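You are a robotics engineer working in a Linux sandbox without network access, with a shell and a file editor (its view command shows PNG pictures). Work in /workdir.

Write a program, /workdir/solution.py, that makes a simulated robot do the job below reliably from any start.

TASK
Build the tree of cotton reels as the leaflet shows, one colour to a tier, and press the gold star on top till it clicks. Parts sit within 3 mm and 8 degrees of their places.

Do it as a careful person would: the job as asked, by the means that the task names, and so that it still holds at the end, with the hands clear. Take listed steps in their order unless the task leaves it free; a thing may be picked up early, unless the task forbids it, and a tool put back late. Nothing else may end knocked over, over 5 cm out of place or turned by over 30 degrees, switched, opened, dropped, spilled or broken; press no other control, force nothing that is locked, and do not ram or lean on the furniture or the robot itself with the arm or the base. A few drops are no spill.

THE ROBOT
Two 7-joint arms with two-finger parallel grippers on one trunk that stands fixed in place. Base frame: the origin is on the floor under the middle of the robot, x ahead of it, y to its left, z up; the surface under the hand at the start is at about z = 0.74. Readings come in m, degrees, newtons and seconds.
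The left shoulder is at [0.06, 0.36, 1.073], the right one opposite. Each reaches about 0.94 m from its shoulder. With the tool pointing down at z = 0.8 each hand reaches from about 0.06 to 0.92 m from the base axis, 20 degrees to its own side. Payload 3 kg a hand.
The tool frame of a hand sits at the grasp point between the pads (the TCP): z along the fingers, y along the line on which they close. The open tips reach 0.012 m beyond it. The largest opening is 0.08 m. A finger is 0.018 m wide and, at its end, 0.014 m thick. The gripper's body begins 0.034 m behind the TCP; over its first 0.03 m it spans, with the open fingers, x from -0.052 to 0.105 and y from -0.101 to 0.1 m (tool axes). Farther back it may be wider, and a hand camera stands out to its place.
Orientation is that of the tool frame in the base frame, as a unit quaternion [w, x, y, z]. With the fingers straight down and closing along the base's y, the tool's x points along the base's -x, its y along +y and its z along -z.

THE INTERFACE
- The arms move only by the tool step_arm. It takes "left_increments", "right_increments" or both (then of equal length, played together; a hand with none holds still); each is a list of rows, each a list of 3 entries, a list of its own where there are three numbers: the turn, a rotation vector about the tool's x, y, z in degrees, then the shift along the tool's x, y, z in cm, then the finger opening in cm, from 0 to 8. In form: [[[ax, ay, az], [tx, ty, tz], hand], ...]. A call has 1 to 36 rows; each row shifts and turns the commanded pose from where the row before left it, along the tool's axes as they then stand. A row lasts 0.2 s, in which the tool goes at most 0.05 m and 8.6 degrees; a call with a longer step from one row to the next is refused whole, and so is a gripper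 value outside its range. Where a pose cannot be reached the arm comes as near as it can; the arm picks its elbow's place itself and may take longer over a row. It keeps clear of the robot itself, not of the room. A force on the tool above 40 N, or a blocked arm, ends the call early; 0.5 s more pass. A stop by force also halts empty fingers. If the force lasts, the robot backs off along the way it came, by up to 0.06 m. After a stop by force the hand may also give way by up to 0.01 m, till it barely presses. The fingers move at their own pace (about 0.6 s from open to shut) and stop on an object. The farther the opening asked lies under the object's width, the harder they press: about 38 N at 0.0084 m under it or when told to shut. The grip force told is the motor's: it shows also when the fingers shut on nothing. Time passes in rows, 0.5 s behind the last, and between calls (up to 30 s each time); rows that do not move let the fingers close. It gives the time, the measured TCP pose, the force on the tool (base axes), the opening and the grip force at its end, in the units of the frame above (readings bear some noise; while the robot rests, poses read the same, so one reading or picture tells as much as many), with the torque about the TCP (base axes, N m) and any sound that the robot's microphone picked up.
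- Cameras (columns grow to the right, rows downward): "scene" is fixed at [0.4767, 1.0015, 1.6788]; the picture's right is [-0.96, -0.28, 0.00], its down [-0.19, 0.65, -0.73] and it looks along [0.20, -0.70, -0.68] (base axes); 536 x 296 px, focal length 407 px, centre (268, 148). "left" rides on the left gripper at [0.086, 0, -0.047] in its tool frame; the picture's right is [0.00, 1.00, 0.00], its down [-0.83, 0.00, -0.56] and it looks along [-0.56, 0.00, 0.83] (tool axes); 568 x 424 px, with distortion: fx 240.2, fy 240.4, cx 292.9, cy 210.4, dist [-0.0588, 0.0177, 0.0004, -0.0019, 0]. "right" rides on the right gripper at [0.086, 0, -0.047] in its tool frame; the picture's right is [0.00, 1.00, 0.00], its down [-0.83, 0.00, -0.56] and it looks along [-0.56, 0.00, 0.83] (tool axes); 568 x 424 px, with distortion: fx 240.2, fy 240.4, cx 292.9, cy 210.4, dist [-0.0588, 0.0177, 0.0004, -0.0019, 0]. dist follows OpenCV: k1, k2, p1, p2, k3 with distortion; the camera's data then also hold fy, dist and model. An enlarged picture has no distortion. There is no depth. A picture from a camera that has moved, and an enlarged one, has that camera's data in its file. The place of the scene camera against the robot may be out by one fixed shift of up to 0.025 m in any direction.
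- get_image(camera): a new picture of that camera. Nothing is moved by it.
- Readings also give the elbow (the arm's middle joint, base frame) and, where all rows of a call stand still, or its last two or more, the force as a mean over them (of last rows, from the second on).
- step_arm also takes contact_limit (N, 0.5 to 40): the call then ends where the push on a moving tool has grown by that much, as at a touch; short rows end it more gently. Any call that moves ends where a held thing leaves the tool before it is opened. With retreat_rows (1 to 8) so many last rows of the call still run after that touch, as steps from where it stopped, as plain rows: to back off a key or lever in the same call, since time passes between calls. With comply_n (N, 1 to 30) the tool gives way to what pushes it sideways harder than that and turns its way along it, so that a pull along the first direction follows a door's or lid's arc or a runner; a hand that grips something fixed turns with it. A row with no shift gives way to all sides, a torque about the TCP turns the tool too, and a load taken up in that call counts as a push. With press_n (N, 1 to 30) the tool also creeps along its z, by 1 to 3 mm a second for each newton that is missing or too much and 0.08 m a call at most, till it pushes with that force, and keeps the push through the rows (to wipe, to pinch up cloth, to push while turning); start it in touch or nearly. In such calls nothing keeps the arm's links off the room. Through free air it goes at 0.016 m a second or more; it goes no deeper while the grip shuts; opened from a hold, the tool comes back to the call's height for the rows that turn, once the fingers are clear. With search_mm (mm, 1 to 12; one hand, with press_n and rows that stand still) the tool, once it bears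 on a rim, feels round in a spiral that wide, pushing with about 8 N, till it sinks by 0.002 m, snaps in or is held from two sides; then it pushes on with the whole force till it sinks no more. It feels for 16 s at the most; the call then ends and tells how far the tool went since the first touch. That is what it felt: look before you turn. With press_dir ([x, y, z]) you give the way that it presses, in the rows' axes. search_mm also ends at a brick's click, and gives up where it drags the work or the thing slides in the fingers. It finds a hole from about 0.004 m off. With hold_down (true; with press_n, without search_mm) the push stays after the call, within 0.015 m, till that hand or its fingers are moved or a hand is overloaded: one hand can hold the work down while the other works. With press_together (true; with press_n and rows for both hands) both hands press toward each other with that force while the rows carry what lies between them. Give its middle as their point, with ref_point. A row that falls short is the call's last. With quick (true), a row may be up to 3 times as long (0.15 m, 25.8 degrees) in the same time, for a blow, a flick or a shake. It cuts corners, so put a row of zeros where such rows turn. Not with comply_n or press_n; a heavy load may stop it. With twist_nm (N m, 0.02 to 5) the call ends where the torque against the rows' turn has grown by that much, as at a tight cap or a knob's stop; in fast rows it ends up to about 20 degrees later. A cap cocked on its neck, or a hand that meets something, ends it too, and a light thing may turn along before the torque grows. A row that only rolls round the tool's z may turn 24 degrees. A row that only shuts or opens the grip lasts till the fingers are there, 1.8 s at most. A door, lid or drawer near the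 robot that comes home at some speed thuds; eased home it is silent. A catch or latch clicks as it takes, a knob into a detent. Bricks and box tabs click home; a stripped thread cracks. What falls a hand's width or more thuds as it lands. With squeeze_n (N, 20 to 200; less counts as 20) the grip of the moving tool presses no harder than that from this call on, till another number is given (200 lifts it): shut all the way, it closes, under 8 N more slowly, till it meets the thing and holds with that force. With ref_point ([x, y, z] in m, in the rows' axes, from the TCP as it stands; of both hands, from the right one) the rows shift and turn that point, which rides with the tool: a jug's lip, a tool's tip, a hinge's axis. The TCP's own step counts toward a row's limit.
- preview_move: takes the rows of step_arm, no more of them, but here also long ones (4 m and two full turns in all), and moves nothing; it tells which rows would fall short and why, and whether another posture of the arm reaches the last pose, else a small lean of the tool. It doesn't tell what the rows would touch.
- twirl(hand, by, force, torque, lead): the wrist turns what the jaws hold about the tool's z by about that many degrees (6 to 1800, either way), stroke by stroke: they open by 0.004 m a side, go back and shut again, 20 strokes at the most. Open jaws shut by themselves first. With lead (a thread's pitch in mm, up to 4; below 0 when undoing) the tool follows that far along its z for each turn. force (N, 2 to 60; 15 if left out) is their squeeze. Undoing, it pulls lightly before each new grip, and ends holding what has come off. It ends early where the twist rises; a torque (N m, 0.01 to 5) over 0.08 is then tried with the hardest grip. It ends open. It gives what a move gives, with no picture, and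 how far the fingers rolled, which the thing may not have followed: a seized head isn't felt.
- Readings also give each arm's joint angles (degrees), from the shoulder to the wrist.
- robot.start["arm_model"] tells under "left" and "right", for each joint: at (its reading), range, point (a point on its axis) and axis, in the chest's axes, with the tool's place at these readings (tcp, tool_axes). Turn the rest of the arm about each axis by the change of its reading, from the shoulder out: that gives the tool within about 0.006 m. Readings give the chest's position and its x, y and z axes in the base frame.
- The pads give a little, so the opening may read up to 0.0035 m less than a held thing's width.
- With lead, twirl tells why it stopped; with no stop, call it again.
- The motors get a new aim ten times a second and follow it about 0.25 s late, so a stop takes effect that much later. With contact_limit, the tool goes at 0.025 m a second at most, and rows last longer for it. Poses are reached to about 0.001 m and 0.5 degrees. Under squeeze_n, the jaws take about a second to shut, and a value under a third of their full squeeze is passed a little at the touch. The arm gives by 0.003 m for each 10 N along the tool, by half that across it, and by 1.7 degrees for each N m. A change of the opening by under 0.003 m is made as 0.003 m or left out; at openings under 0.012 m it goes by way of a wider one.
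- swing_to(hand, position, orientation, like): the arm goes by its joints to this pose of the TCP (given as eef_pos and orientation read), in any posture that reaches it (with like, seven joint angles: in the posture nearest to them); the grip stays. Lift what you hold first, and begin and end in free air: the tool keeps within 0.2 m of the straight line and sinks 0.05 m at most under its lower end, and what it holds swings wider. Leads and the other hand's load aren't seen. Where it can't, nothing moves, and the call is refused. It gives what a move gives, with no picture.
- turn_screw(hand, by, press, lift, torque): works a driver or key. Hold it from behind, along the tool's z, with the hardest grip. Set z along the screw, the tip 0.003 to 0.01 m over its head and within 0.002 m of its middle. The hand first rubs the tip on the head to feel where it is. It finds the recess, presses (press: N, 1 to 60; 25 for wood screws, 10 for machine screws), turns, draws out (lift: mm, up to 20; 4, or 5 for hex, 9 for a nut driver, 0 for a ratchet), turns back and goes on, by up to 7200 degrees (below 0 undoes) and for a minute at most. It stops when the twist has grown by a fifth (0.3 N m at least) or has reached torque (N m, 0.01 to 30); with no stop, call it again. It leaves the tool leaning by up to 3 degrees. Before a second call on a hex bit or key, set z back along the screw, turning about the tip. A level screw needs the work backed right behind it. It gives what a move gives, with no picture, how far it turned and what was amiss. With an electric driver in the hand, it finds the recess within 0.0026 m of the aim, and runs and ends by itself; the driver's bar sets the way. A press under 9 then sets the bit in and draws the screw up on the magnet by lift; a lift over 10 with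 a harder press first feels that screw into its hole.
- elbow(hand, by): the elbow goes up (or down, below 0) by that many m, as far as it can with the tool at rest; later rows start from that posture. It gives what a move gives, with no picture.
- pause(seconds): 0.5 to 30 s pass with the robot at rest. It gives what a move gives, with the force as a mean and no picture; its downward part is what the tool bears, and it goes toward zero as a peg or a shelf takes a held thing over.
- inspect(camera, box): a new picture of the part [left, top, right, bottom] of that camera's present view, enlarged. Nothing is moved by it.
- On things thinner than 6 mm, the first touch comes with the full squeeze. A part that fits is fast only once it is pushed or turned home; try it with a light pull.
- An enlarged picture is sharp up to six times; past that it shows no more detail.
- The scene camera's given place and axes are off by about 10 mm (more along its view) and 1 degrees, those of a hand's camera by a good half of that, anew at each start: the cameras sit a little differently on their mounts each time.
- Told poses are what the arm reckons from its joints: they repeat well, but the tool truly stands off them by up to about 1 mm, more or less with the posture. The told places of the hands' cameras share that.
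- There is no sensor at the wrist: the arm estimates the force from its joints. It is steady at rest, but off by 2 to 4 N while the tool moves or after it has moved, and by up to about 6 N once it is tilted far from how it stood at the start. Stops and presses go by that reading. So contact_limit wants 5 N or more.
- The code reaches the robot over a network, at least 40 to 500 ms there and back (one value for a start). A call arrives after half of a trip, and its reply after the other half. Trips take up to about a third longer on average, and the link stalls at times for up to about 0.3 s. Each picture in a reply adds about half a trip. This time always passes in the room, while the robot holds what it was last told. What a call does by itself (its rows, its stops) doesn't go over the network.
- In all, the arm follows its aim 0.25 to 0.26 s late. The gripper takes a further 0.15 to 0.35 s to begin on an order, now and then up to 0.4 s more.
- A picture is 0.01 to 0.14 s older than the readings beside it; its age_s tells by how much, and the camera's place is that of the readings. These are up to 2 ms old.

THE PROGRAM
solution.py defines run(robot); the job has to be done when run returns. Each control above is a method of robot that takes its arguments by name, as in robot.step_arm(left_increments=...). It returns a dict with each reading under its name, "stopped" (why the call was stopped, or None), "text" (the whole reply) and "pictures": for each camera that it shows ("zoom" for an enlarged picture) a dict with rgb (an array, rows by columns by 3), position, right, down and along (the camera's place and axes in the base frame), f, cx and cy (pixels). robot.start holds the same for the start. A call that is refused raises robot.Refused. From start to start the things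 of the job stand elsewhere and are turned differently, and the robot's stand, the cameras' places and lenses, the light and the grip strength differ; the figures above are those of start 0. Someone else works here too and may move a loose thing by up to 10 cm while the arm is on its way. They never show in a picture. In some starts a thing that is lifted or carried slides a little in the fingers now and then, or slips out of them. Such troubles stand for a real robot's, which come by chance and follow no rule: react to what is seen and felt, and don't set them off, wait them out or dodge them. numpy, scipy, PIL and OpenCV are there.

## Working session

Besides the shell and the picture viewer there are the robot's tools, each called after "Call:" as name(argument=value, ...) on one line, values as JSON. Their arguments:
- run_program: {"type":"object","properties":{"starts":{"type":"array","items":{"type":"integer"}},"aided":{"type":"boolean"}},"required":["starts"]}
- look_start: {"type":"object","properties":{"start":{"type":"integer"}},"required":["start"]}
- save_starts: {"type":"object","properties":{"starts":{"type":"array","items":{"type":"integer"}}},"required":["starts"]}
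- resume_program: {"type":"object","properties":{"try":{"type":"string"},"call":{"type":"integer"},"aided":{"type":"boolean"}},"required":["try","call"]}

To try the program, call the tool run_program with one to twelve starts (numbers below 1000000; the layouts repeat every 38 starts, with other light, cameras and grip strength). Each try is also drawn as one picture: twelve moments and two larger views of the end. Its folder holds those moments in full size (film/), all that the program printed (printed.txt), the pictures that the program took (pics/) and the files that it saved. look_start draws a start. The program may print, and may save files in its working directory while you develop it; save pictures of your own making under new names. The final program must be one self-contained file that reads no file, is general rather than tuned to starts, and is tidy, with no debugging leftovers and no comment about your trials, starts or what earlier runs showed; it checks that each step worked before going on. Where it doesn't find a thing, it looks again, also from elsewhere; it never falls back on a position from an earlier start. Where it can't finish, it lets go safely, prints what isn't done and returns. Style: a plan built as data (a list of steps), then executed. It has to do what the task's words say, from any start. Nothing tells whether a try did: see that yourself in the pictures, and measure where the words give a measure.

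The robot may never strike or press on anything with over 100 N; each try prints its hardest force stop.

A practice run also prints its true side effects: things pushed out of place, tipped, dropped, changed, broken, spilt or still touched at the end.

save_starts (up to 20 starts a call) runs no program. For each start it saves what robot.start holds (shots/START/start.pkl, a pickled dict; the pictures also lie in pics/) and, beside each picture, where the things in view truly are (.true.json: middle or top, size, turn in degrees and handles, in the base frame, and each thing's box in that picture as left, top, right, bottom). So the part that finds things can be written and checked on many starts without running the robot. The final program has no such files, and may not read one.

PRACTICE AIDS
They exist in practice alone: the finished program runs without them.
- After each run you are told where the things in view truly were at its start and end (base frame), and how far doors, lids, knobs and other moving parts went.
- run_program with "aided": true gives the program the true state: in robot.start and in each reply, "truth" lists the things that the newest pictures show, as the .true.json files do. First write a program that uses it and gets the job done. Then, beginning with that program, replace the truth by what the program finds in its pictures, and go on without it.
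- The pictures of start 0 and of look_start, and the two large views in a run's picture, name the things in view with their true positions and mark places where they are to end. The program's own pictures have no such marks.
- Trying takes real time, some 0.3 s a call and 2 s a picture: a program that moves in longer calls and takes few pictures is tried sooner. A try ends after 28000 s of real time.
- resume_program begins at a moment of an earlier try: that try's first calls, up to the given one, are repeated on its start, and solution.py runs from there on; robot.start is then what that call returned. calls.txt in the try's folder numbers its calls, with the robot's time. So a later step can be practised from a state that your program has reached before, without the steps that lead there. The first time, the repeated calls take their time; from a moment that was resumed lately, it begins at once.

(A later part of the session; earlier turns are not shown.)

```bash
cd /workdir && sed -n '340,400p' runs/015_start12/printed.txt | grep -v "inspect" | cut -c1-230; echo ======; sed -n '68,135p' runs/015_start13/printed.txt | grep -v "inspect" | cut -c1-230
```

```text
   #278 t408.6 l rows 2  -> [0.604, -0.0279, 0.7718] F[-0.3, 1.4, 0.5] w0.0317 q[23, 47, 14, 97, -17, 38, -30] 
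 look_at(left <red reel [ 0.6041 -0.0283  0.7393] y1.4 l0.1>) = Fit([ 0.6049 -0.0284  0.7396] y2.4 l0.1 s0.97)  [0.1s]
 pick() = None <red reel [-0.0007  0.0005  0.0322] y102.0 l179.6> [0.3s]
 sight() = St([0.7902 0.1541 0.8831] y-15.0 t-0.1)  [0.1s]
   #281 t411.6 l rows 16  -> [0.6039, -0.0273, 0.922] F[-0.6, 1.6, -1.2] w0.0000 q[20, 31, 18, 99, -12, 52, -33] ['stopped in row 5 (left hand): the held thing left the tool; the commanded pose is now the measured one']
Trouble: the red reel has slipped out of the fingers
   #282 t412.4 l rows 1  -> [0.604, -0.0273, 0.922] F[-1.0, 0.0, 0.1] w0.0000 q[20, 31, 18, 99, -12, 52, -33] 
   #283 t413.9 l rows 2  -> [0.6039, -0.0273, 0.922] F[-1.0, -0.1, 0.2] w0.0101 q[20, 31, 18, 99, -12, 52, -33] 
   #284 t414.7 l rows 1  -> [0.6039, -0.0273, 0.922] F[-0.9, 0.1, 0.1] w0.0101 q[20, 31, 18, 99, -12, 52, -33] 
   #285 t417.9 l rows 12  -> [0.7374, 0.1231, 0.9654] F[-1.2, -0.5, -0.8] w0.0101 q[16, 50, 5, 56, -4, 89, 2] 
 follow_disc(<large tier [0.7455 0.1216 0.8069] y-0.0 l0.0>) = True Fit([0.7455 0.1216 0.8063] y-0.0 l0.1 s0.96) [0.1s]
 follow_disc(<base [0.746  0.1216 0.7399] y0.0 l0.0>) = True Fit([0.746  0.1216 0.7394] y0.0 l0.1 s0.95) [0.1s]
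 follow_disc(<large tier [0.7455 0.1216 0.8069] y-0.0 l0.0>) = True Fit([0.7455 0.1216 0.8063] y-0.0 l0.1 s0.96) [0.1s]
   #288 t422.1 l rows 10  -> [0.5958, -0.0224, 0.9561] F[-0.1, 1.3, 0.0] w0.0101 q[28, 40, 11, 75, -6, 86, 4] 
 find_parts: <red reel [ 0.604 -0.087  0.74 ] y-2 s0.89> <white reel [0.597 0.059 0.74 ] y1 s0.77> <red reel [ 0.596 -0.151  0.74 ] y-2 s0.85> <white reel [ 0.741 -0.033  0.74 ] y1 s0.84> <red reel [ 0.68 -0.1   0.74] y-0 s0.90>
 find_fallen() = <red reel [0.5825 0.0181 0.7512] y25.2 l88.8> red reel 0.95 0.93 0.45 0.43 0.42 0.38 0.37 0.31 [2.6s]
   #291 t428.9 l rows 9  -> [0.5953, -0.0122, 0.8911] F[-0.8, 1.0, 0.2] w0.0101 q[28, 40, 13, 85, -19, 74, -22] 
 confirm(<red reel [0.5818 0.0179 0.7527] y26.3 l90.5>) = True 0.80 [0.1s]
   #294 t432.8 l rows 9  -> [0.5962, -0.0056, 0.8981] F[-0.5, 0.2, 0.1] w0.0101 q[27, 41, 10, 82, -7, 78, 4] 
 find_parts: <red reel [ 0.604 -0.087  0.74 ] y1 s0.87> <white reel [0.597 0.06  0.74 ] y-2 s0.81>
 has_gone <red reel [ 0.6803 -0.1002  0.7398] y-0.1 l0.1> False 
 has_gone <red reel [0.5818 0.0179 0.7527] y26.3 l90.5> False 0.83
 relay(Goal([0.7908 0.1545 0.8149] y0.0 l0.0)) = Carry(13.40 left <red reel [0.5818 0.0179 0.7527] y26.3 l90.5> St([ 0.5915 -0.0019  0.7595] y-64.0 t22.0) w0.032 o0.050 -> Goal([0.6    0.31   0.7399] y0.0 l0.0 sway))  [1.6s]
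 turn_round() = Carry(14.43 left <red reel [0.5818 0.0179 0.7527] y26.3 l90.5> St([ 0.5915 -0.0019  0.7555] y-64.0 t0.0) w0.032 o0.050 -> Goal([0.588 0.2   0.756] y0.0 l90.0))  [4.9s]
 choose_carry(red reel Goal([0.7908 0.1545 0.8149] y0.0 l0.0)) = Carry(13.40 left <red reel [0.5818 0.0179 0.7527] y26.3 l90.5> St([ 0.5915 -0.0019  0.7595] y-64.0 t22.0) w0.032 o0.050 -> Goal([0.6    0.31   0.7399] y0.0 l0.0 sway
   #297 t444.7 l rows 11  -> [0.5914, -0.0019, 0.8315] F[-1.6, 0.5, -1.6] w0.0500 q[7, 36, 25, 119, -7, 10, -31] 
 look_at(left <red reel [0.5818 0.0179 0.7527] y26.3 l90.5>) = Fit([0.5824 0.0178 0.7552] y25.7 l89.7 s0.92)  [0.1s]
   #300 t447.8 l rows 5  -> [0.5914, -0.0021, 0.8315] F[-1.7, 0.5, -1.4] w0.0500 q[7, 36, 25, 119, -7, 10, -31] 
   #301 t451.2 l rows 14 {'contact_limit': 10.0} -> [0.5919, -0.0027, 0.7625] F[-1.0, 0.4, 0.6] w0.0500 q[11, 45, 21, 116, -9, 4, -31] 
   #302 t452.6 l rows 2  -> [0.5919, -0.0029, 0.7619] F[-0.3, 0.4, -0.5] w0.0310 q[11, 45, 21, 116, -9, 4, -31] 
 look_at(left <red reel [0.5824 0.0178 0.7552] y25.7 l89.7>) = Fit([0.5821 0.0181 0.7557] y25.3 l89.8 s0.96)  [0.2s]
 pick() = None <red reel [-0.0171 -0.0001  0.0135] y79.4 l111.9> [0.4s]
   #305 t458.0 l rows 16  -> [0.5984, 0.3108, 0.8448] F[0.2, -0.1, 0.0] w0.0310 q[12, 40, 1, 95, -23, 87, -21] 
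 check_grip(left) = None scores [0.99, 0.99] held <red reel [-0.0169  0.0002  0.0139] y79.6 l111.7> [0.3s]
   #308 t461.2 l rows 5  -> [0.5984, 0.3107, 0.8449] F[0.2, -0.3, 0.0] w0.0310 q[12, 40, 2, 95, -23, 87, -21] 
   #309 t464.9 l rows 15 {'contact_limit': 10.0} -> [0.5989, 0.3111, 0.7741] F[0.9, 0.9, -1.4] w0.0310 q[12, 48, 1, 92, -23, 82, -19] 
   #310 t466.4 l rows 5 {'contact_limit': 7.0} -> [0.5988, 0.3109, 0.7672] F[0.8, 0.1, 1.2] w0.0310 q[12, 49, 1, 92, -23, 81, -19] ["stopped in row 5 (left hand): the force on the tool changed by as much as was asked; the commande
   #311 t467.2 l rows 1  -> [0.5988, 0.3109, 0.7672] F[0.8, 0.1, 1.0] w0.0310 q[12, 49, 1, 92, -23, 81, -19] 
   #312 t468.6 l rows 2  -> [0.5988, 0.3109, 0.7672] F[1.5, 0.4, 0.2] w0.0410 q[12, 49, 1, 92, -24, 81, -19] 
   #313 t469.6 l rows 2  -> [0.5985, 0.3108, 0.8317] F[0.8, 1.2, -0.2] w0.0410 q[12, 42, 1, 94, -23, 86, -21] 
   #314 t472.5 l rows 11  -> [0.6049, 0.3092, 0.8982] F[0.0, 0.7, -0.6] w0.0410 q[5, 23, 1, 110, 0, 66, 0] 
 find_parts: <red reel [0.605 0.301 0.74 ] y1 s0.89>
 choose_carry(red reel Goal([0.7908 0.1545 0.8149] y0.0 l0.0)) = Carry(0.07 left <red reel [0.6049 0.3013 0.7397] y0.6 l0.1> St([0.6049 0.3013 0.7727] y-15.0 t0.0) w0.032 o0.050 -> Goal([0.7908 0.1545 0.8149] y0.0 l0.0))  [0.6s]
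   #317 t476.8 l rows 7  -> [0.6046, 0.3011, 0.8289] F[-0.6, -0.7, -0.7] w0.0500 q[4, 23, 2, 128, -2, 29, -7] 
 look_at(left <red reel [0.6049 0.3013 0.7397] y0.6 l0.1>) = Fit([0.6057 0.3009 0.7395] y1.5 l0.1 s0.92)  [0.1s]
   #320 t479.9 l rows 5  -> [0.6056, 0.3008, 0.8286] F[0.1, -2.1, 0.6] w0.0500 q[4, 23, 2, 128, -2, 29, -7] 
   #321 t482.9 l rows 12 {'contact_limit': 10.0} -> [0.6052, 0.3007, 0.7718] F[0.6, -1.4, 0.6] w0.0500 q[4, 31, 2, 126, -2, 23, -6] 
   #322 t485.1 l rows 2  -> [0.6052, 0.3006, 0.7719] F[0.5, -1.2, 0.9] w0.0317 q[4, 31, 2, 126, -2, 23, -6] 
 look_at(left <red reel [0.6057 0.3009 0.7395] y1.5 l0.1>) = Fit([0.6059 0.3007 0.7396] y1.5 l0.1 s0.95)  [0.1s]
 pick() = None <red reel [-0.0005  0.0002  0.0323] y164.4 l179.6> [0.3s]
======
 look_at(left <green reel [0.6962 0.3343 0.7392] y2.3 l0.1>) = Fit([0.6969 0.3334 0.7394] y1.5 l0.0 s0.98)  [0.1s]
 pick() = None <green reel [-0.0006 -0.0007  0.0332] y-151.5 l179.6> [0.3s]
 sight() = St([0.8147 0.1533 0.8499] y0.0 t-0.4)  [0.0s]
   #61 t131.8 l rows 11  -> [0.7427, 0.263, 0.8504] F[0.7, 1.8, 0.0] w0.0000 q[16, 40, -9, 93, 8, 47, 21] ['stopped in row 6 (left hand): the held thing left the tool; the commanded pose is now the measured one']
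Trouble: the green reel has slipped out of the fingers
   #62 t132.9 l rows 1  -> [0.7425, 0.2632, 0.8503] F[0.2, 1.8, 0.0] w0.0000 q[16, 40, -9, 94, 8, 47, 22] 
   #63 t134.6 l rows 2  -> [0.7425, 0.2632, 0.8503] F[0.4, 1.7, 0.1] w0.0100 q[16, 40, -9, 94, 8, 47, 22] 
   #64 t135.7 l rows 1  -> [0.7422, 0.2635, 0.866] F[1.1, 0.9, -0.8] w0.0100 q[16, 39, -9, 94, 8, 48, 22] 
   #65 t138.8 l rows 10  -> [0.7385, 0.1222, 0.8977] F[2.1, 1.3, 0.1] w0.0100 q[20, 53, -1, 60, 0, 82, 0] 
 follow_disc(<base [0.7468 0.1197 0.7397] y0.1 l0.0>) = True Fit([0.7468 0.1197 0.7389] y0.1 l0.0 s0.99) [0.1s]
 follow_disc(<base [0.7468 0.1197 0.7397] y0.1 l0.0>) = True Fit([0.7468 0.1197 0.7389] y0.1 l0.0 s0.99) [0.1s]
   #68 t143.5 l rows 8  -> [0.7337, 0.2647, 0.9562] F[0.7, 0.8, -1.0] w0.0100 q[11, 45, -4, 66, 2, 89, -1] 
 find_parts: <green reel [0.745 0.398 0.74 ] y3 s0.86> <green reel [0.619 0.283 0.74 ] y2 s0.75> <large tier [0.856 0.321 0.739] y15 s0.90>
 find_fallen() = <green reel [0.7105 0.3283 0.75  ] y-10.3 l89.1> green reel 0.83 0.76 0.39 0.36 0.34 0.30 0.26 0.25 [1.8s]
   #71 t150.3 l rows 8  -> [0.7233, 0.3433, 0.8895] F[0.9, 0.4, 0.2] w0.0100 q[7, 42, -4, 81, -8, 74, -28] 
 confirm(<green reel [0.7106 0.3266 0.7513] y-10.3 l89.3>) = True 0.81 [0.1s]
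   #74 t155.4 l rows 9  -> [0.7201, 0.3477, 0.8981] F[1.4, 0.5, -0.1] w0.0100 q[5, 43, -6, 78, 4, 79, -2] 
 find_parts: <green reel [0.599 0.344 0.74 ] y1 s0.80> <green reel [0.588 0.421 0.74 ] y1 s0.88> <green reel [0.745 0.398 0.74 ] y-0 s0.90> <green reel [0.689 0.414 0.74 ] y2 s0.91> <green reel [0.619 0.283 0.74 ] y-1 s0.83> <gree
 has_gone <green reel [0.7106 0.3266 0.7513] y-10.3 l89.3> False 0.84
 relay(Goal([0.8152 0.1528 0.7617] y0.1 l0.0)) = Carry(12.51 left <green reel [0.7106 0.3266 0.7513] y-10.3 l89.3> St([0.7127 0.3374 0.7585] y-100.5 t22.0) w0.032 o0.050 -> Goal([0.6    0.12   0.7397] y0.1 l0.0 sway))  [1.0s]
 turn_round() = Carry(9.12 left <green reel [0.7106 0.3266 0.7513] y-10.3 l89.3> St([0.7167 0.359  0.7587] y-100.5 t0.0) w0.032 o0.050 -> Goal([0.7656 0.2544 0.7558] y135.0 l90.0))  [3.6s]
 choose_carry(green reel Goal([0.8152 0.1528 0.7617] y0.1 l0.0)) = Carry(9.12 left <green reel [0.7106 0.3266 0.7513] y-10.3 l89.3> St([0.7167 0.359  0.7587] y-100.5 t0.0) w0.032 o0.050 -> Goal([0.7656 0.2544 0.7558] y135.0 l90.0)
   #77 t168.0 l rows 18  -> [0.7165, 0.3596, 0.8283] F[1.4, 1.0, 0.2] w0.0500 q[-11, 38, 12, 102, -12, 41, -93] 
 look_at(left <green reel [0.7106 0.3266 0.7513] y-10.3 l89.3>) = Fit([0.7094 0.3267 0.7547] y-10.8 l90.1 s0.94)  [0.1s]
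   #80 t172.1 l rows 5  -> [0.7166, 0.3596, 0.8285] F[1.5, 1.0, 0.2] w0.0500 q[-11, 38, 12, 102, -12, 41, -93] 
   #81 t173.3 l rows 1  -> [0.7157, 0.3591, 0.8286] F[1.0, 1.3, -0.6] w0.0500 q[-11, 38, 12, 103, -12, 40, -93] 
   #82 t177.1 l rows 14 {'contact_limit': 10.0} -> [0.7155, 0.3593, 0.7615] F[0.9, 1.5, 0.9] w0.0500 q[-9, 46, 10, 100, -12, 35, -93] 
   #83 t179.3 l rows 2  -> [0.7155, 0.3593, 0.7616] F[0.8, 1.8, 1.2] w0.0310 q[-9, 46, 10, 100, -12, 35, -93] 
 look_at(left <green reel [0.7094 0.3267 0.7547] y-10.8 l90.1>) = Fit([0.7091 0.3271 0.7555] y-10.0 l90.0 s0.75)  [0.1s]
 pick() = None <green reel [ 0.0112 -0.0009  0.0061] y89.3 l90.1> [0.3s]
   #86 t184.9 l rows 13  -> [0.743, 0.2792, 0.8386] F[-0.4, 1.5, -0.3] w0.0310 q[5, 41, 2, 94, -2, 45, -38] 
 check_grip(left) = None scores [0.72, 0.73] held <green reel [ 0.0111 -0.001   0.0061] y89.3 l90.1> [0.2s]
   #89 t189.1 l rows 5  -> [0.7429, 0.2791, 0.8386] F[-0.2, 1.4, -0.4] w0.0310 q[5, 41, 2, 94, -2, 45, -38] 
   #90 t193.1 l rows 15 {'contact_limit': 10.0} -> [0.7429, 0.2792, 0.7682] F[1.4, 1.6, 1.6] w0.0310 q[5, 49, 2, 92, -3, 39, -38] 
   #91 t195.1 l rows 5 {'contact_limit': 7.0} -> [0.7428, 0.2792, 0.7615] F[1.6, 1.4, 1.9] w0.0310 q[5, 50, 2, 92, -3, 39, -38] ["stopped in row 5 (left hand): the force on the tool changed by as much as was asked; the commanded p
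   #92 t196.2 l rows 1  -> [0.7428, 0.2792, 0.7615] F[1.6, 1.5, 2.0] w0.0310 q[5, 50, 2, 92, -3, 39, -38] 
   #93 t197.9 l rows 2  -> [0.7429, 0.2791, 0.7615] F[1.6, 1.3, 2.0] w0.0410 q[5, 50, 2, 92, -3, 39, -38] 
   #94 t199.3 l rows 2  -> [0.7427, 0.2786, 0.8282] F[1.5, 1.2, 0.4] w0.0410 q[4, 42, 3, 94, -3, 44, -38] 
   #95 t202.2 l rows 10  -> [0.7554, 0.2694, 0.8978] F[1.5, 1.6, -0.1] w0.0410 q[10, 53, -4, 60, 3, 87, -1] 
 find_parts: <green reel [0.745 0.398 0.74 ] y-2 s0.89> <green reel [0.618 0.283 0.74 ] y-0 s0.86> <large tier [0.856 0.321 0.739] y15 s0.89> <small tier [0.8   0.134 0.74 ] y-34 s0.80>
 has_gone <green reel [0.7656 0.2544 0.7558] y135.0 l90.0> False 0.87
 relay(Goal([0.8152 0.1528 0.7617] y0.1 l0.0)) = Carry(5.95 left <green reel [0.7656 0.2544 0.7558] y135.0 l90.0> St([0.7422 0.2778 0.7628] y-45.0 t22.0) w0.032 o0.050 -> Goal([0.6    0.08   0.7397] y0.1 l0.0 sway))  [2.0s]
 choose_carry(green reel Goal([0.8152 0.1528 0.7617] y0.1 l0.0)) = Carry(5.95 left <green reel [0.7656 0.2544 0.7558] y135.0 l90.0> St([0.7422 0.2778 0.7628] y-45.0 t22.0) w0.032 o0.050 -> Goal([0.6    0.08   0.7397] y0.1 l0.0 swa
   #98 t210.8 l rows 12  -> [0.7425, 0.2781, 0.8314] F[0.1, 0.0, -0.1] w0.0500 q[-11, 39, 18, 108, 11, 19, -54] 
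 look_at(left <green reel [0.7656 0.2544 0.7558] y135.0 l90.0>) = Fit([0.7661 0.2557 0.7547] y43.9 l90.0 s0.93)  [0.1s]
   #101 t215.0 l rows 5  -> [0.7432, 0.2795, 0.8311] F[-0.9, -0.8, -0.3] w0.0500 q[-11, 39, 18, 107, 11, 19, -54] 
   #102 t218.7 l rows 14 {'contact_limit': 10.0} -> [0.7429, 0.2795, 0.761] F[-0.9, 0.6, -0.3] w0.0500 q[-11, 49, 18, 104, 10, 14, -56] 
   #103 t220.9 l rows 2  -> [0.7429, 0.2796, 0.761] F[-0.9, 0.5, -0.2] w0.0312 q[-11, 48, 18, 104, 10, 14, -56] 
 look_at(left <green reel [0.7661 0.2557 0.7547] y43.9 l90.0>) = Fit([0.7658 0.2551 0.7557] y43.4 l90.0 s0.98)  [0.2s]
 pick() = None <green reel [-0.0291 -0.0007  0.0176] y5.3 l111.9> [0.4s]
   #106 t227.4 l rows 16  -> [0.5945, 0.0872, 0.8552] F[1.0, 1.8, -0.1] w0.0310 q[29, 56, 3, 65, -12, 105, -12] 
 check_grip(left) = None scores [0.99, 0.99] held <green reel [-0.029  -0.0008  0.0182] y5.7 l111.9> [0.3s]
   #109 t231.7 l rows 5  -> [0.5946, 0.0864, 0.8551] F[0.9, 1.9, -0.2] w0.0310 q[29, 56, 3, 64, -12, 105, -12] 
   #110 t235.6 l rows 15 {'contact_limit': 10.0} -> [0.5944, 0.0871, 0.7845] F[1.4, 2.0, 0.4] w0.0310 q[29, 63, 2, 62, -12, 100, -11] 
   #111 t237.4 l rows 5 {'contact_limit': 7.0} -> [0.5946, 0.0871, 0.7788] F[2.0, 1.8, 1.1] w0.0310 q[29, 64, 2, 62, -12, 100, -11] ["stopped in row 4 (left hand): the force on the tool changed by as much as was asked; the command
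   #112 t238.5 l rows 1  -> [0.5946, 0.0871, 0.7788] F[2.2, 2.0, 1.1] w0.0310 q[29, 64, 2, 62, -12, 100, -11] 
```

View /workdir/runs/015_start11/film.png

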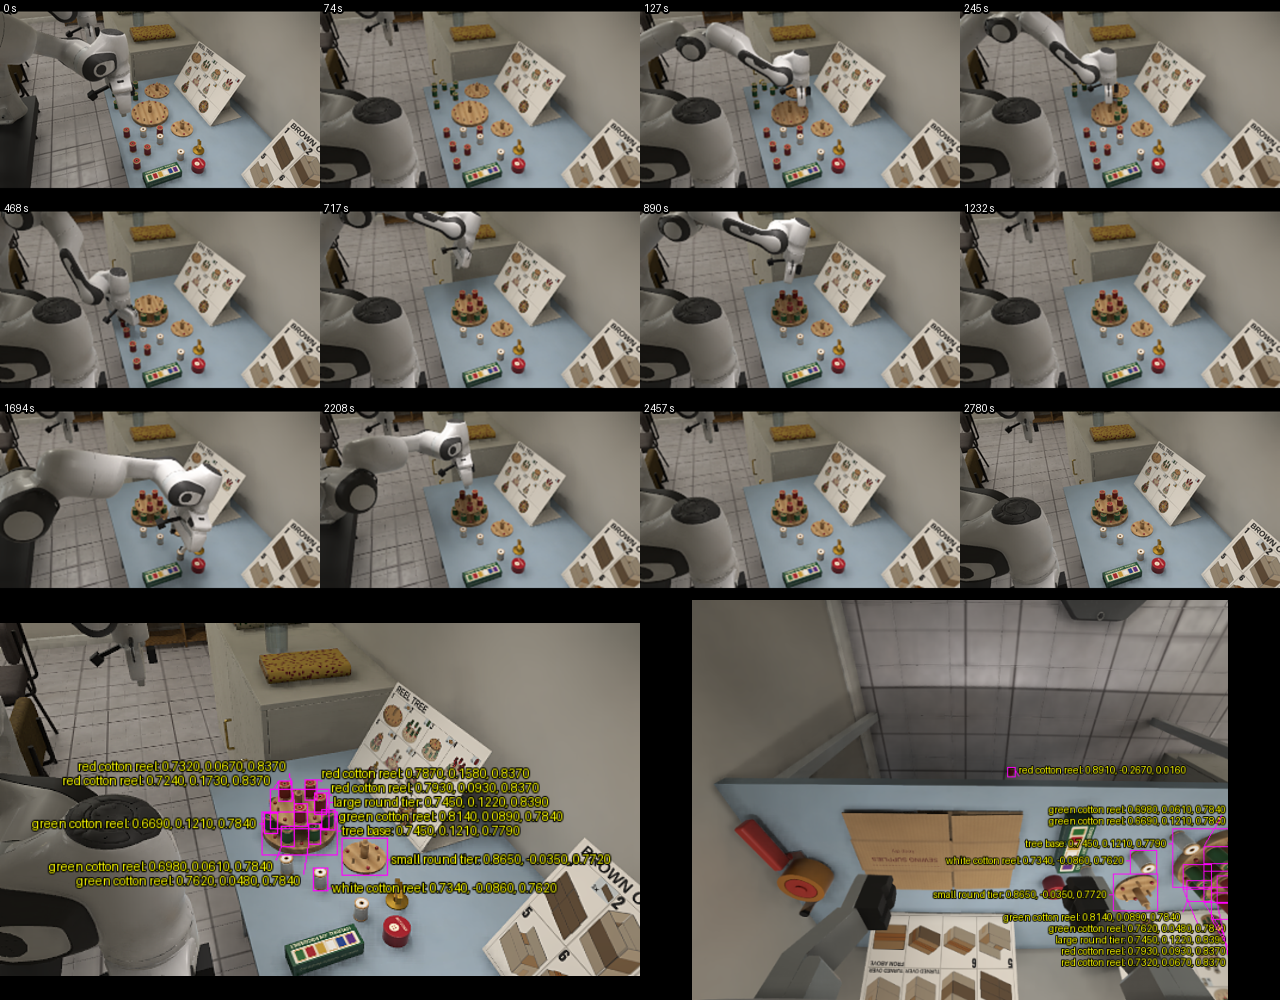

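```bash
cd /workdir && ls && wc -l src/*.py && cat mk.sh && cat src/10_head.py src/20_parts.py
```

```text
ba0.py
brief.sh
chroma.py
dev.py
devtail.py
e1.py
e2.py
exp_old.py
geo.py
hm.py
lib0.py
lib1.py
lib2.py
mk.sh
mont.py
pics
resume.py
runs
s1.py
s2.py
sc.py
shots
solution.py
src
src_v1
start0
synth.py
t1.py
t10.py
t11.py
t12.py
t13.py
t14.py
t2.py
t3.py
t4.py
t5.py
t6.py
t7.py
t8.py
t9.py
v
x0.pkl
xr0.pkl
   87 src/10_head.py
  167 src/20_parts.py
  192 src/30_vision.py
  144 src/40_search.py
  272 src/50_hand.py
  247 src/60_planning.py
  261 src/70_scene.py
  317 src/80_job.py
 1687 total
#!/bin/bash
cd /workdir; cat src/*.py > solution.py; [ "$1" = final ] || cat devtail.py >> solution.py
python3 -c "import solution" && wc -l solution.py
"""Builds the tree of cotton reels that the leaflet shows and presses the star on top.

The job is a list of steps (see make_plan). Parts are found by drawing models of them into the
hand cameras' pictures and fitting the drawn edges to the seen ones. Grasps are chosen against a
model of the hand, the arm's reach and everything that stands on the table.

Lengths are in metres, angles in degrees and forces in newtons, in the robot's base frame.
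"""
from collections import namedtuple
from contextlib import suppress
from dataclasses import dataclass, field, replace
from functools import cache, cached_property
from itertools import chain, islice, product

import cv2
import numpy as np
from scipy import ndimage
from scipy.optimize import least_squares
from scipy.spatial.transform import Rotation

UP = np.array([0.0, 0.0, 1.0])


class Trouble(Exception):
    """A move or a look did not come out as it should."""


# ---------------------------------------------------------------------------------------------
# Poses
# ---------------------------------------------------------------------------------------------

def turn(axis, degrees):
    return Rotation.from_euler(axis, degrees, degrees=True).as_matrix()


def wrap(angle, period=360.0):
    return (angle + period / 2) % period - period / 2


def bearing(vector):
    return np.degrees(np.arctan2(vector[1], vector[0]))


def level(degrees):
    """The level unit vector with that bearing."""
    return np.array([np.cos(np.radians(degrees)), np.sin(np.radians(degrees)), 0.0])


def apart(a, b):
    """The distance between two points as seen from above."""
    return float(np.hypot(a[0] - b[0], a[1] - b[1]))


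@dataclass(frozen=True, eq=False)
class Pose:
    p: np.ndarray
    R: np.ndarray = field(default_factory=lambda: np.eye(3))

    def __matmul__(self, other):
        return Pose(self.apply(other.p), self.R @ other.R)

    def apply(self, points):
        return np.asarray(points) @ self.R.T + self.p

    def inverse(self):
        return Pose(-self.R.T @ self.p, self.R.T)

    def shifted(self, shift):
        return Pose(self.p + shift, self.R)

    def nudged(self, by):
        """Shifted by by[:3] and turned by the rotation vector by[3:], both in its own axes."""
        return self @ Pose(np.asarray(by[:3]), Rotation.from_rotvec(by[3:], degrees=True).as_matrix())

    @property
    def yaw(self):
        return bearing(self.R[:, 0])

    @property
    def lean(self):
        return float(np.degrees(np.arccos(np.clip(self.R[2, 2], -1, 1))))


def upright(x, y, z, yaw=0.0):
    return Pose(np.array([x, y, z], float), turn("z", yaw))


# ---------------------------------------------------------------------------------------------
# The parts of the kit. A part's frame lies in the middle of its underside, with z up its axis.
# ---------------------------------------------------------------------------------------------

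COLOURS = ("white", "wood", "green", "red", "gold")
WHITE, WOOD, GREEN, RED, GOLD, UNKNOWN = range(6)


def circle(radius, z=0.0, count=24):
    return np.array([radius * level(360 * i / count) + z * UP for i in range(count)])


class Cylinder:
    def __init__(self, colour, radius, bottom, top, at=(0.0, 0.0)):
        self.colour, self.radius, self.bottom, self.top = colour, radius, bottom, top
        self.at = np.array([at[0], at[1], 0.0])
        self.corners = self.at + np.vstack([circle(1.01 * radius, z) for z in (bottom, top)])

    def span(self, origin, rays):
        """How far along each ray it enters and leaves the solid."""
        near, far = round_span((origin - self.at)[:2], rays[..., :2], self.radius)
        low, high = (self.bottom - origin[2]) / rays[..., 2], (self.top - origin[2]) / rays[..., 2]
        return np.maximum(near, np.minimum(low, high)), np.minimum(far, np.maximum(low, high))


class Ball:
    def __init__(self, colour, radius, at):
        self.colour, self.radius, self.at = colour, radius, at
        self.corners = at + np.vstack([circle(1.1 * radius, z, 8) for z in (-radius, radius)])

    def span(self, origin, rays):
        return round_span(origin - self.at, rays, self.radius)


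class Prism:
    """A convex outline of (y, z) points, drawn out along x."""

    def __init__(self, colour, outline, half_depth):
        self.colour = colour
        flat = np.insert(np.array(outline, float), 0, 0.0, axis=1)
        normals = np.cross(np.roll(flat, -1, axis=0) - flat, [1, 0, 0])
        normals *= np.sign(np.sum(normals * (flat - flat.mean(axis=0)), axis=1))[:, None]
        self.normals = np.vstack([normals, [[1, 0, 0], [-1, 0, 0]]])
        self.limits = np.r_[np.sum(normals * flat, axis=1), half_depth, half_depth]
        self.corners = np.vstack([flat + [side * half_depth, 0, 0] for side in (-1, 1)])

    def span(self, origin, rays):
        rate = rays @ self.normals.T
        far = (self.limits - self.normals @ origin) / rate
        return np.where(rate < 0, far, -np.inf).max(axis=-1), np.where(rate > 0, far, np.inf).min(axis=-1)


def round_span(origin, rays, radius):
    a, b = np.sum(rays * rays, axis=-1), rays @ origin
    root = np.sqrt(b * b - a * (origin @ origin - radius * radius))
    return (-b - root) / a, (-b + root) / a


@dataclass(frozen=True, eq=False)
class Shape:
    name: str
    solids: tuple
    radius: float = 0.0
    height: float = 0.0
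    grip_width: float = 0.0
    grip_heights: tuple = ()   # where the pads may take it, the best first
    period: float = 0.0        # the turn after which it looks the same; 0 for a reel
    deck: float = 0.0          # the height of the face on which reels stand
    pegs: tuple = ()
    beads: tuple = ()
    leans: tuple = ()          # at which it may come to rest after a fall
    sway: float = 0.0          # the lean from which it rights itself when let go

    @cached_property
    def corners(self):
        return np.vstack([solid.corners for solid in self.solids])


REEL_RADIUS, REEL_HEIGHT = 0.016, 0.044
PEG_RADIUS, PEG_HEIGHT = 0.0032, 0.018
POST_RADIUS, POST_HEIGHT = 0.010, 0.045
SPIGOT_RADIUS, SPIGOT_HEIGHT = 0.005, 0.012
BEAD_RADIUS, BEAD_HEIGHT = 0.0045, 0.0035
THREAD_RADIUS, LABEL_INNER, LABEL_OUTER = 0.01525, 0.0056, 0.0125
FOOT_RADIUS, FOOT_HEIGHT = 0.0256, 0.005


def reel_shape(colour):
    film = 0.00002
    return Shape(f"{COLOURS[colour]} reel", (
        Cylinder(WOOD, THREAD_RADIUS - film, 0.0, REEL_HEIGHT),
        Cylinder(WOOD, REEL_RADIUS, 0.0, 0.0022),
        Cylinder(WOOD, REEL_RADIUS, 0.0406, 0.0433),
        Cylinder(colour, THREAD_RADIUS, 0.0045, 0.0395),
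        Cylinder(colour, LABEL_OUTER, -film, REEL_HEIGHT + film),
        Cylinder(WOOD, LABEL_INNER, -2 * film, REEL_HEIGHT + 2 * film),
    ), REEL_RADIUS, REEL_HEIGHT, 2 * REEL_RADIUS, (0.033, 0.038), leans=(30, 60, 90), sway=22.0)


def disc_shape(name, radius, deck, chamfer, count, peg_ring, bead_ring):
    """A round board with a post, and a ring of pegs with beads between. One peg lies along -x."""
    period = 360 / count
    pegs = tuple(peg_ring * level(180 + period * i) + deck * UP for i in range(count))
    beads = tuple(bead_ring * level(period * i) + (deck + BEAD_HEIGHT) * UP for i in range(count))
    shoulder = deck + POST_HEIGHT
    solids = (Cylinder(WOOD, radius, 0.0, deck - chamfer),
              Cylinder(WOOD, radius - chamfer, 0.0, deck),
              Cylinder(WOOD, POST_RADIUS, deck, shoulder),
              Cylinder(WOOD, SPIGOT_RADIUS, shoulder, shoulder + SPIGOT_HEIGHT),
              *(Cylinder(WOOD, PEG_RADIUS, deck, deck + PEG_HEIGHT, peg) for peg in pegs),
              *(Ball(RED, BEAD_RADIUS, bead) for bead in beads))
    return Shape(name, solids, radius, shoulder + SPIGOT_HEIGHT, 2 * POST_RADIUS,
                 (shoulder - 0.010, shoulder - 0.005), period, deck, pegs, beads, leans=(20,))


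def star_shape(outer=0.0302, inner=0.0144, middle=0.0339):
    """A five-pointed plate that faces along x, on a neck and a round foot."""

    def point(radius, angle):
        return radius * np.sin(np.radians(angle)), middle + radius * np.cos(np.radians(angle))

    arms = [Prism(GOLD, [point(0, 0), point(inner, a - 36), point(outer, a), point(inner, a + 36)], 0.0055)
            for a in range(0, 360, 72)]
    solids = (Cylinder(GOLD, FOOT_RADIUS, 0.0, FOOT_HEIGHT), Cylinder(GOLD, 0.009, FOOT_HEIGHT, 0.018), *arms)
    half_width, side_height = point(outer, 72)
    return Shape("star", solids, half_width, middle + outer, 2 * half_width, (side_height + 0.002,), 180.0,
                 leans=(45, 100), sway=38.0)


REELS = {colour: reel_shape(colour) for colour in (GREEN, RED, WHITE)}
BASE = disc_shape("base", 0.098, 0.022, 0.003, 7, 0.076, 0.083)
LARGE_TIER = disc_shape("large tier", 0.075, 0.008, 0.001, 5, 0.056, 0.063)
SMALL_TIER = disc_shape("small tier", 0.055, 0.008, 0.001, 3, 0.036, 0.043)
STAR = star_shape()

# What the leaflet shows, from the bottom up: each disc, its reels, and what goes on its post.
LEAFLET = ((BASE, REELS[GREEN], LARGE_TIER), (LARGE_TIER, REELS[RED], SMALL_TIER), (SMALL_TIER, REELS[WHITE], STAR))
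KIT = {shape: count for disc, reel, cover in LEAFLET for shape, count in ((reel, len(disc.pegs)), (cover, 1))}
POST = -1


@dataclass(eq=False)
class Part:
    shape: Shape
    pose: Pose
    fallen: bool = False   # it need not be upright, nor on the table

    @property
    def corners(self):
        return self.pose.apply(self.shape.corners)

    @property
    def middle(self):
        return self.pose.apply(self.shape.height / 2 * UP)

    def meets(self, other):
        """Whether the two are too close to be different parts."""
        return np.linalg.norm(self.middle - other.middle) < 0.024

    def held_at(self, tool):
        """The part in the frame of a tool at that pose. A reel's ends are alike: its top is the one nearer the palm."""
        grip = tool.inverse() @ self.pose
        if not self.shape.period and grip.R[2, 2] > 0:
            grip = grip @ Pose(self.shape.height * UP, turn("x", 180))
        return Part(self.shape, grip)
```

```bash
cd /workdir && cat src/30_vision.py
```

```text
# ---------------------------------------------------------------------------------------------
# Pictures
# ---------------------------------------------------------------------------------------------

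WOOD_TINT = np.array([0.25, -0.42])


class Camera:
    def __init__(self, pose, f, centre, size):
        self.pose, self.f, self.centre, self.size = pose, f, np.array(centre), np.array(size)

    def project(self, points, pose=None):
        """The pixels at which points appear."""
        local = (pose or self.pose).inverse().apply(points)
        return local[..., :2] / np.maximum(local[..., 2:], 1e-3) * self.f + self.centre

    def rays(self, pixels):
        """The directions of pixels, scaled to go one unit along the camera's view."""
        flat = (pixels - self.centre) / self.f
        return np.concatenate([flat, np.ones_like(flat[..., :1])], axis=-1) @ self.pose.R.T

    def on_plane(self, pixels, z):
        rays = self.rays(np.asarray(pixels, float))
        return self.pose.p + rays * (z - self.pose.p[2]) / rays[..., 2:]

    def shows(self, points, margin=0):
        pixels = self.project(points)
        return np.all((pixels >= margin) & (pixels <= self.size - 1 - margin), axis=-1)

    def scale(self, point):
        """Pixels to a metre at that point."""
        return self.f / max((point - self.pose.p) @ self.pose.R[:, 2], 0.02)

    def box(self, points, margin=0):
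        """The corners of the part of the picture that holds the points."""
        pixels = self.project(points)
        low = np.clip(np.floor(pixels.min(axis=0)) - margin, 0, self.size)
        high = np.clip(np.ceil(pixels.max(axis=0)) + 1 + margin, 0, self.size)
        return low.astype(int), high.astype(int)


def told_camera(picture):
    axes = np.array([picture["right"], picture["down"], picture["along"]]).T
    pose = Pose(np.array(picture["position"]), Rotation.from_matrix(axes).as_matrix())
    return pose, picture["f"], (picture["cx"] - 0.5, picture["cy"] - 0.5), picture["rgb"].shape[1::-1]


class View(Camera):
    """An enlarged picture, its camera, and how much of each colour of the kit each pixel has."""

    def __init__(self, picture, mount=np.zeros(6), cast=np.zeros(2)):
        super().__init__(*told_camera(picture))
        self.told, self.pose = self.pose, self.pose.nudged(mount)
        self.smooth = cv2.GaussianBlur(picture["rgb"].astype(np.float32), (0, 0), 0.7)
        log = np.log(self.smooth + 3)
        self.tint = log[..., ::2] - log[..., 1:2] - cast.astype(np.float32)
        self.shares = colour_shares(self.tint[..., 0], self.tint[..., 1])


def colour_shares(red_by_green, blue_by_green):
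    def rises(value, at, width):
        return np.clip((value - at) / width + 0.5, 0, 1)

    red = rises(red_by_green + 0.5 * blue_by_green, 0.45, 0.5) * rises(red_by_green, 0.3, 0.2)
    green = rises(-red_by_green - 0.6 * blue_by_green, 0.45, 0.6) * rises(-red_by_green, -0.05, 0.3)
    warm = rises(red_by_green - blue_by_green, 0.35, 0.4) * (1 - red) * (1 - green)
    yellow = warm * rises(-blue_by_green, 0.85, 0.4)
    gold = (warm + yellow) / 2   # where it mirrors the table, gold looks like wood
    return np.stack([np.clip(1 - red - green - warm, 0, 1), warm - yellow, green, red, gold])


def sample(image, pixels):
    pixels = pixels.astype(np.float32)
    return cv2.remap(image, pixels[..., 0], pixels[..., 1], cv2.INTER_LINEAR)


Drawing = namedtuple("Drawing", "low colour owner depth")


def draw(view, parts, low, high):
    """Ray-casts the parts into a window of the view: each pixel's colour, part number and depth."""
    pixels = np.stack(np.meshgrid(np.arange(low[0], high[0]), np.arange(low[1], high[1])), axis=-1)
    rays = view.rays(pixels)
    depth = np.full(pixels.shape[:2], np.inf)
    colour, owner = np.full(depth.shape, WHITE), np.full(depth.shape, -1)
    with np.errstate(invalid="ignore", divide="ignore"):
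        for number, part in enumerate(parts):
            origin = part.pose.inverse().apply(view.pose.p)
            for solid in part.shape.solids:
                a, b = (np.clip(corner, low, high) - low for corner in view.box(part.pose.apply(solid.corners)))
                if np.any(a == b):
                    continue
                window = np.s_[a[1]:b[1], a[0]:b[0]]
                near, far = solid.span(origin, rays[window] @ part.pose.R)
                hit = (near < far) & (near > 0) & (near < depth[window])
                depth[window][hit], colour[window][hit], owner[window][hit] = near[hit], solid.colour, number
    return Drawing(low, colour, owner, depth)


Edges = namedtuple("Edges", "points normals colours")


def model_edges(view, part, others, most=220):
    """Points on the part, in its frame, where a patch of one of its colours ends in this view."""
    low, high = view.box(part.corners, margin=4)
    found = [Edges(np.zeros((0, 3)), np.zeros((0, 2)), np.zeros(0, int))]
    if np.any(high - low < 6):
        return found[0]
    drawn = draw(view, [part, *others], low, high)
    for colour in {solid.colour for solid in part.shape.solids}:
        patch = drawn.colour == colour
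        slope = np.gradient(cv2.GaussianBlur(patch.astype(np.float32), (0, 0), 1.2))
        pixels, depths, normals = [], [], []
        for step in ((0, 1), (1, 0)):
            ay, ax = np.nonzero(np.diff(patch, axis=step[0]))
            by, bx = ay + step[1], ax + step[0]
            in_front = drawn.depth[ay, ax] < drawn.depth[by, bx]
            owner = np.where(in_front, drawn.owner[ay, ax], drawn.owner[by, bx])
            normal = -np.c_[slope[1][ay, ax] + slope[1][by, bx], slope[0][ay, ax] + slope[0][by, bx]]
            length = np.linalg.norm(normal, axis=1)
            keep = (owner == 0) & (length > 0.3) & (drawn.colour[ay, ax] != UNKNOWN) & (drawn.colour[by, bx] != UNKNOWN)
            pixels.append(np.c_[ax + bx, ay + by][keep] / 2 + low)
            depths.append(np.minimum(drawn.depth[ay, ax], drawn.depth[by, bx])[keep])
            normals.append(normal[keep] / length[keep, None])
        pixels, depths, normals = (np.concatenate(each) for each in (pixels, depths, normals))
        chosen = np.random.default_rng(0).permutation(len(pixels))[:most]
        points = view.pose.p + view.rays(pixels[chosen]) * depths[chosen, None]
        found.append(Edges(part.pose.inverse().apply(points), normals[chosen], np.full(len(chosen), colour)))
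    return Edges(*(np.concatenate(each) for each in zip(*found)))


def match_edges(view, pose, edges, reach, close):
    """Looks across each edge, up to reach pixels, for its colour's end: the pixels, and which were found.

    The colour tells which edge is meant; the steepest change close to that tells just where it is.
    """
    pixels = view.project(pose.apply(edges.points))
    side = round(3 + 2 * close)
    steps = np.arange(-int(2 * reach) - side, int(2 * reach) + side + 1) / 2
    across = pixels[:, None] + edges.normals[:, None] * steps[:, None]
    profile = np.zeros(across.shape[:2], np.float32)
    for colour in np.unique(edges.colours):
        profile[edges.colours == colour] = sample(view.shares[colour], across[edges.colours == colour])
    fall = ndimage.correlate1d(profile, np.r_[np.ones(side), 0, -np.ones(side)] / side, axis=1, mode="nearest")
    ends = (fall >= ndimage.maximum_filter1d(fall, 3, axis=1)) & (fall > 0.2) & (np.abs(steps) <= reach)
    rough = steps[np.argmax(ends * fall * (1 - 0.5 * np.abs(steps) / reach), axis=1)]

    change = np.linalg.norm(np.gradient(sample(view.smooth, across), axis=1), axis=2)
    weighted = change * np.exp(-0.5 * ((steps - rough[:, None]) / (1.2 * close)) ** 2)
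    weighted = (weighted / (weighted.max(axis=1, keepdims=True) + 1e-6)) ** 6 + 1e-9
    offset = weighted @ steps / weighted.sum(axis=1)
    return pixels + edges.normals * offset[:, None], ends.any(axis=1) & view.shows(pose.apply(edges.points), 2)


def edge_gaps(view, pose, edges, seen, camera=None):
    """By how many pixels each edge of a part at that pose misses the edge that was seen."""
    return np.sum((view.project(pose.apply(edges.points), camera) - seen) * edges.normals, axis=1)


Fit = namedtuple("Fit", "pose score edges seen")


def fit(view, part, others, freedom, reach=0.004, pivot=None):
    """Moves a part's model onto its picture. The score is the share of its edges that then match.

    freedom tells how far it may well be off: along and about the axes of pivot (its own pose).
    """
    pivot = pivot or part.pose
    rest, freedom = pivot.inverse() @ part.pose, np.array(freedom, float)
    scale = view.scale(part.pose.p)
    close = max(1.0, 0.0004 * scale)
    change, pose = np.zeros(6), part.pose
    for number, share in enumerate((1.0, 1.0, 0.7, 0.4, 0.2, 0.0, 0.0)):
        if number % 2 == 0:
            edges = model_edges(view, replace(part, pose=pose), others)
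            if len(edges.points) < 12:
                return Fit(pose, 0.0, None, None)
        span = max(2 * close, share * reach * scale)
        seen, found = match_edges(view, pose, edges, span, close)
        for _ in range(4):
            trials = [change] + [change + 1e-3 * unit for unit in np.eye(6)]
            gaps, *moved = (edge_gaps(view, pivot.nudged(trial * freedom) @ rest, edges, seen)[found] for trial in trials)
            slopes = (np.array(moved) - gaps) * 1e3
            weights = 0.1 / close ** 2 / (1 + (gaps / (0.3 * span)) ** 2)
            change = change - np.linalg.solve(slopes * weights @ slopes.T + np.eye(6), slopes @ (weights * gaps) + change)
        pose = pivot.nudged(change * freedom) @ rest
    good = found & (np.abs(edge_gaps(view, pose, edges, seen)) < close)
    shares = [(good[edges.colours == colour].sum() + 1) / (np.sum(edges.colours == colour) + 3)
              for colour in np.unique(edges.colours)]
    return Fit(pose, float(np.exp(np.mean(np.log(shares)))), Edges(*(each[good] for each in edges)), seen[good])
```

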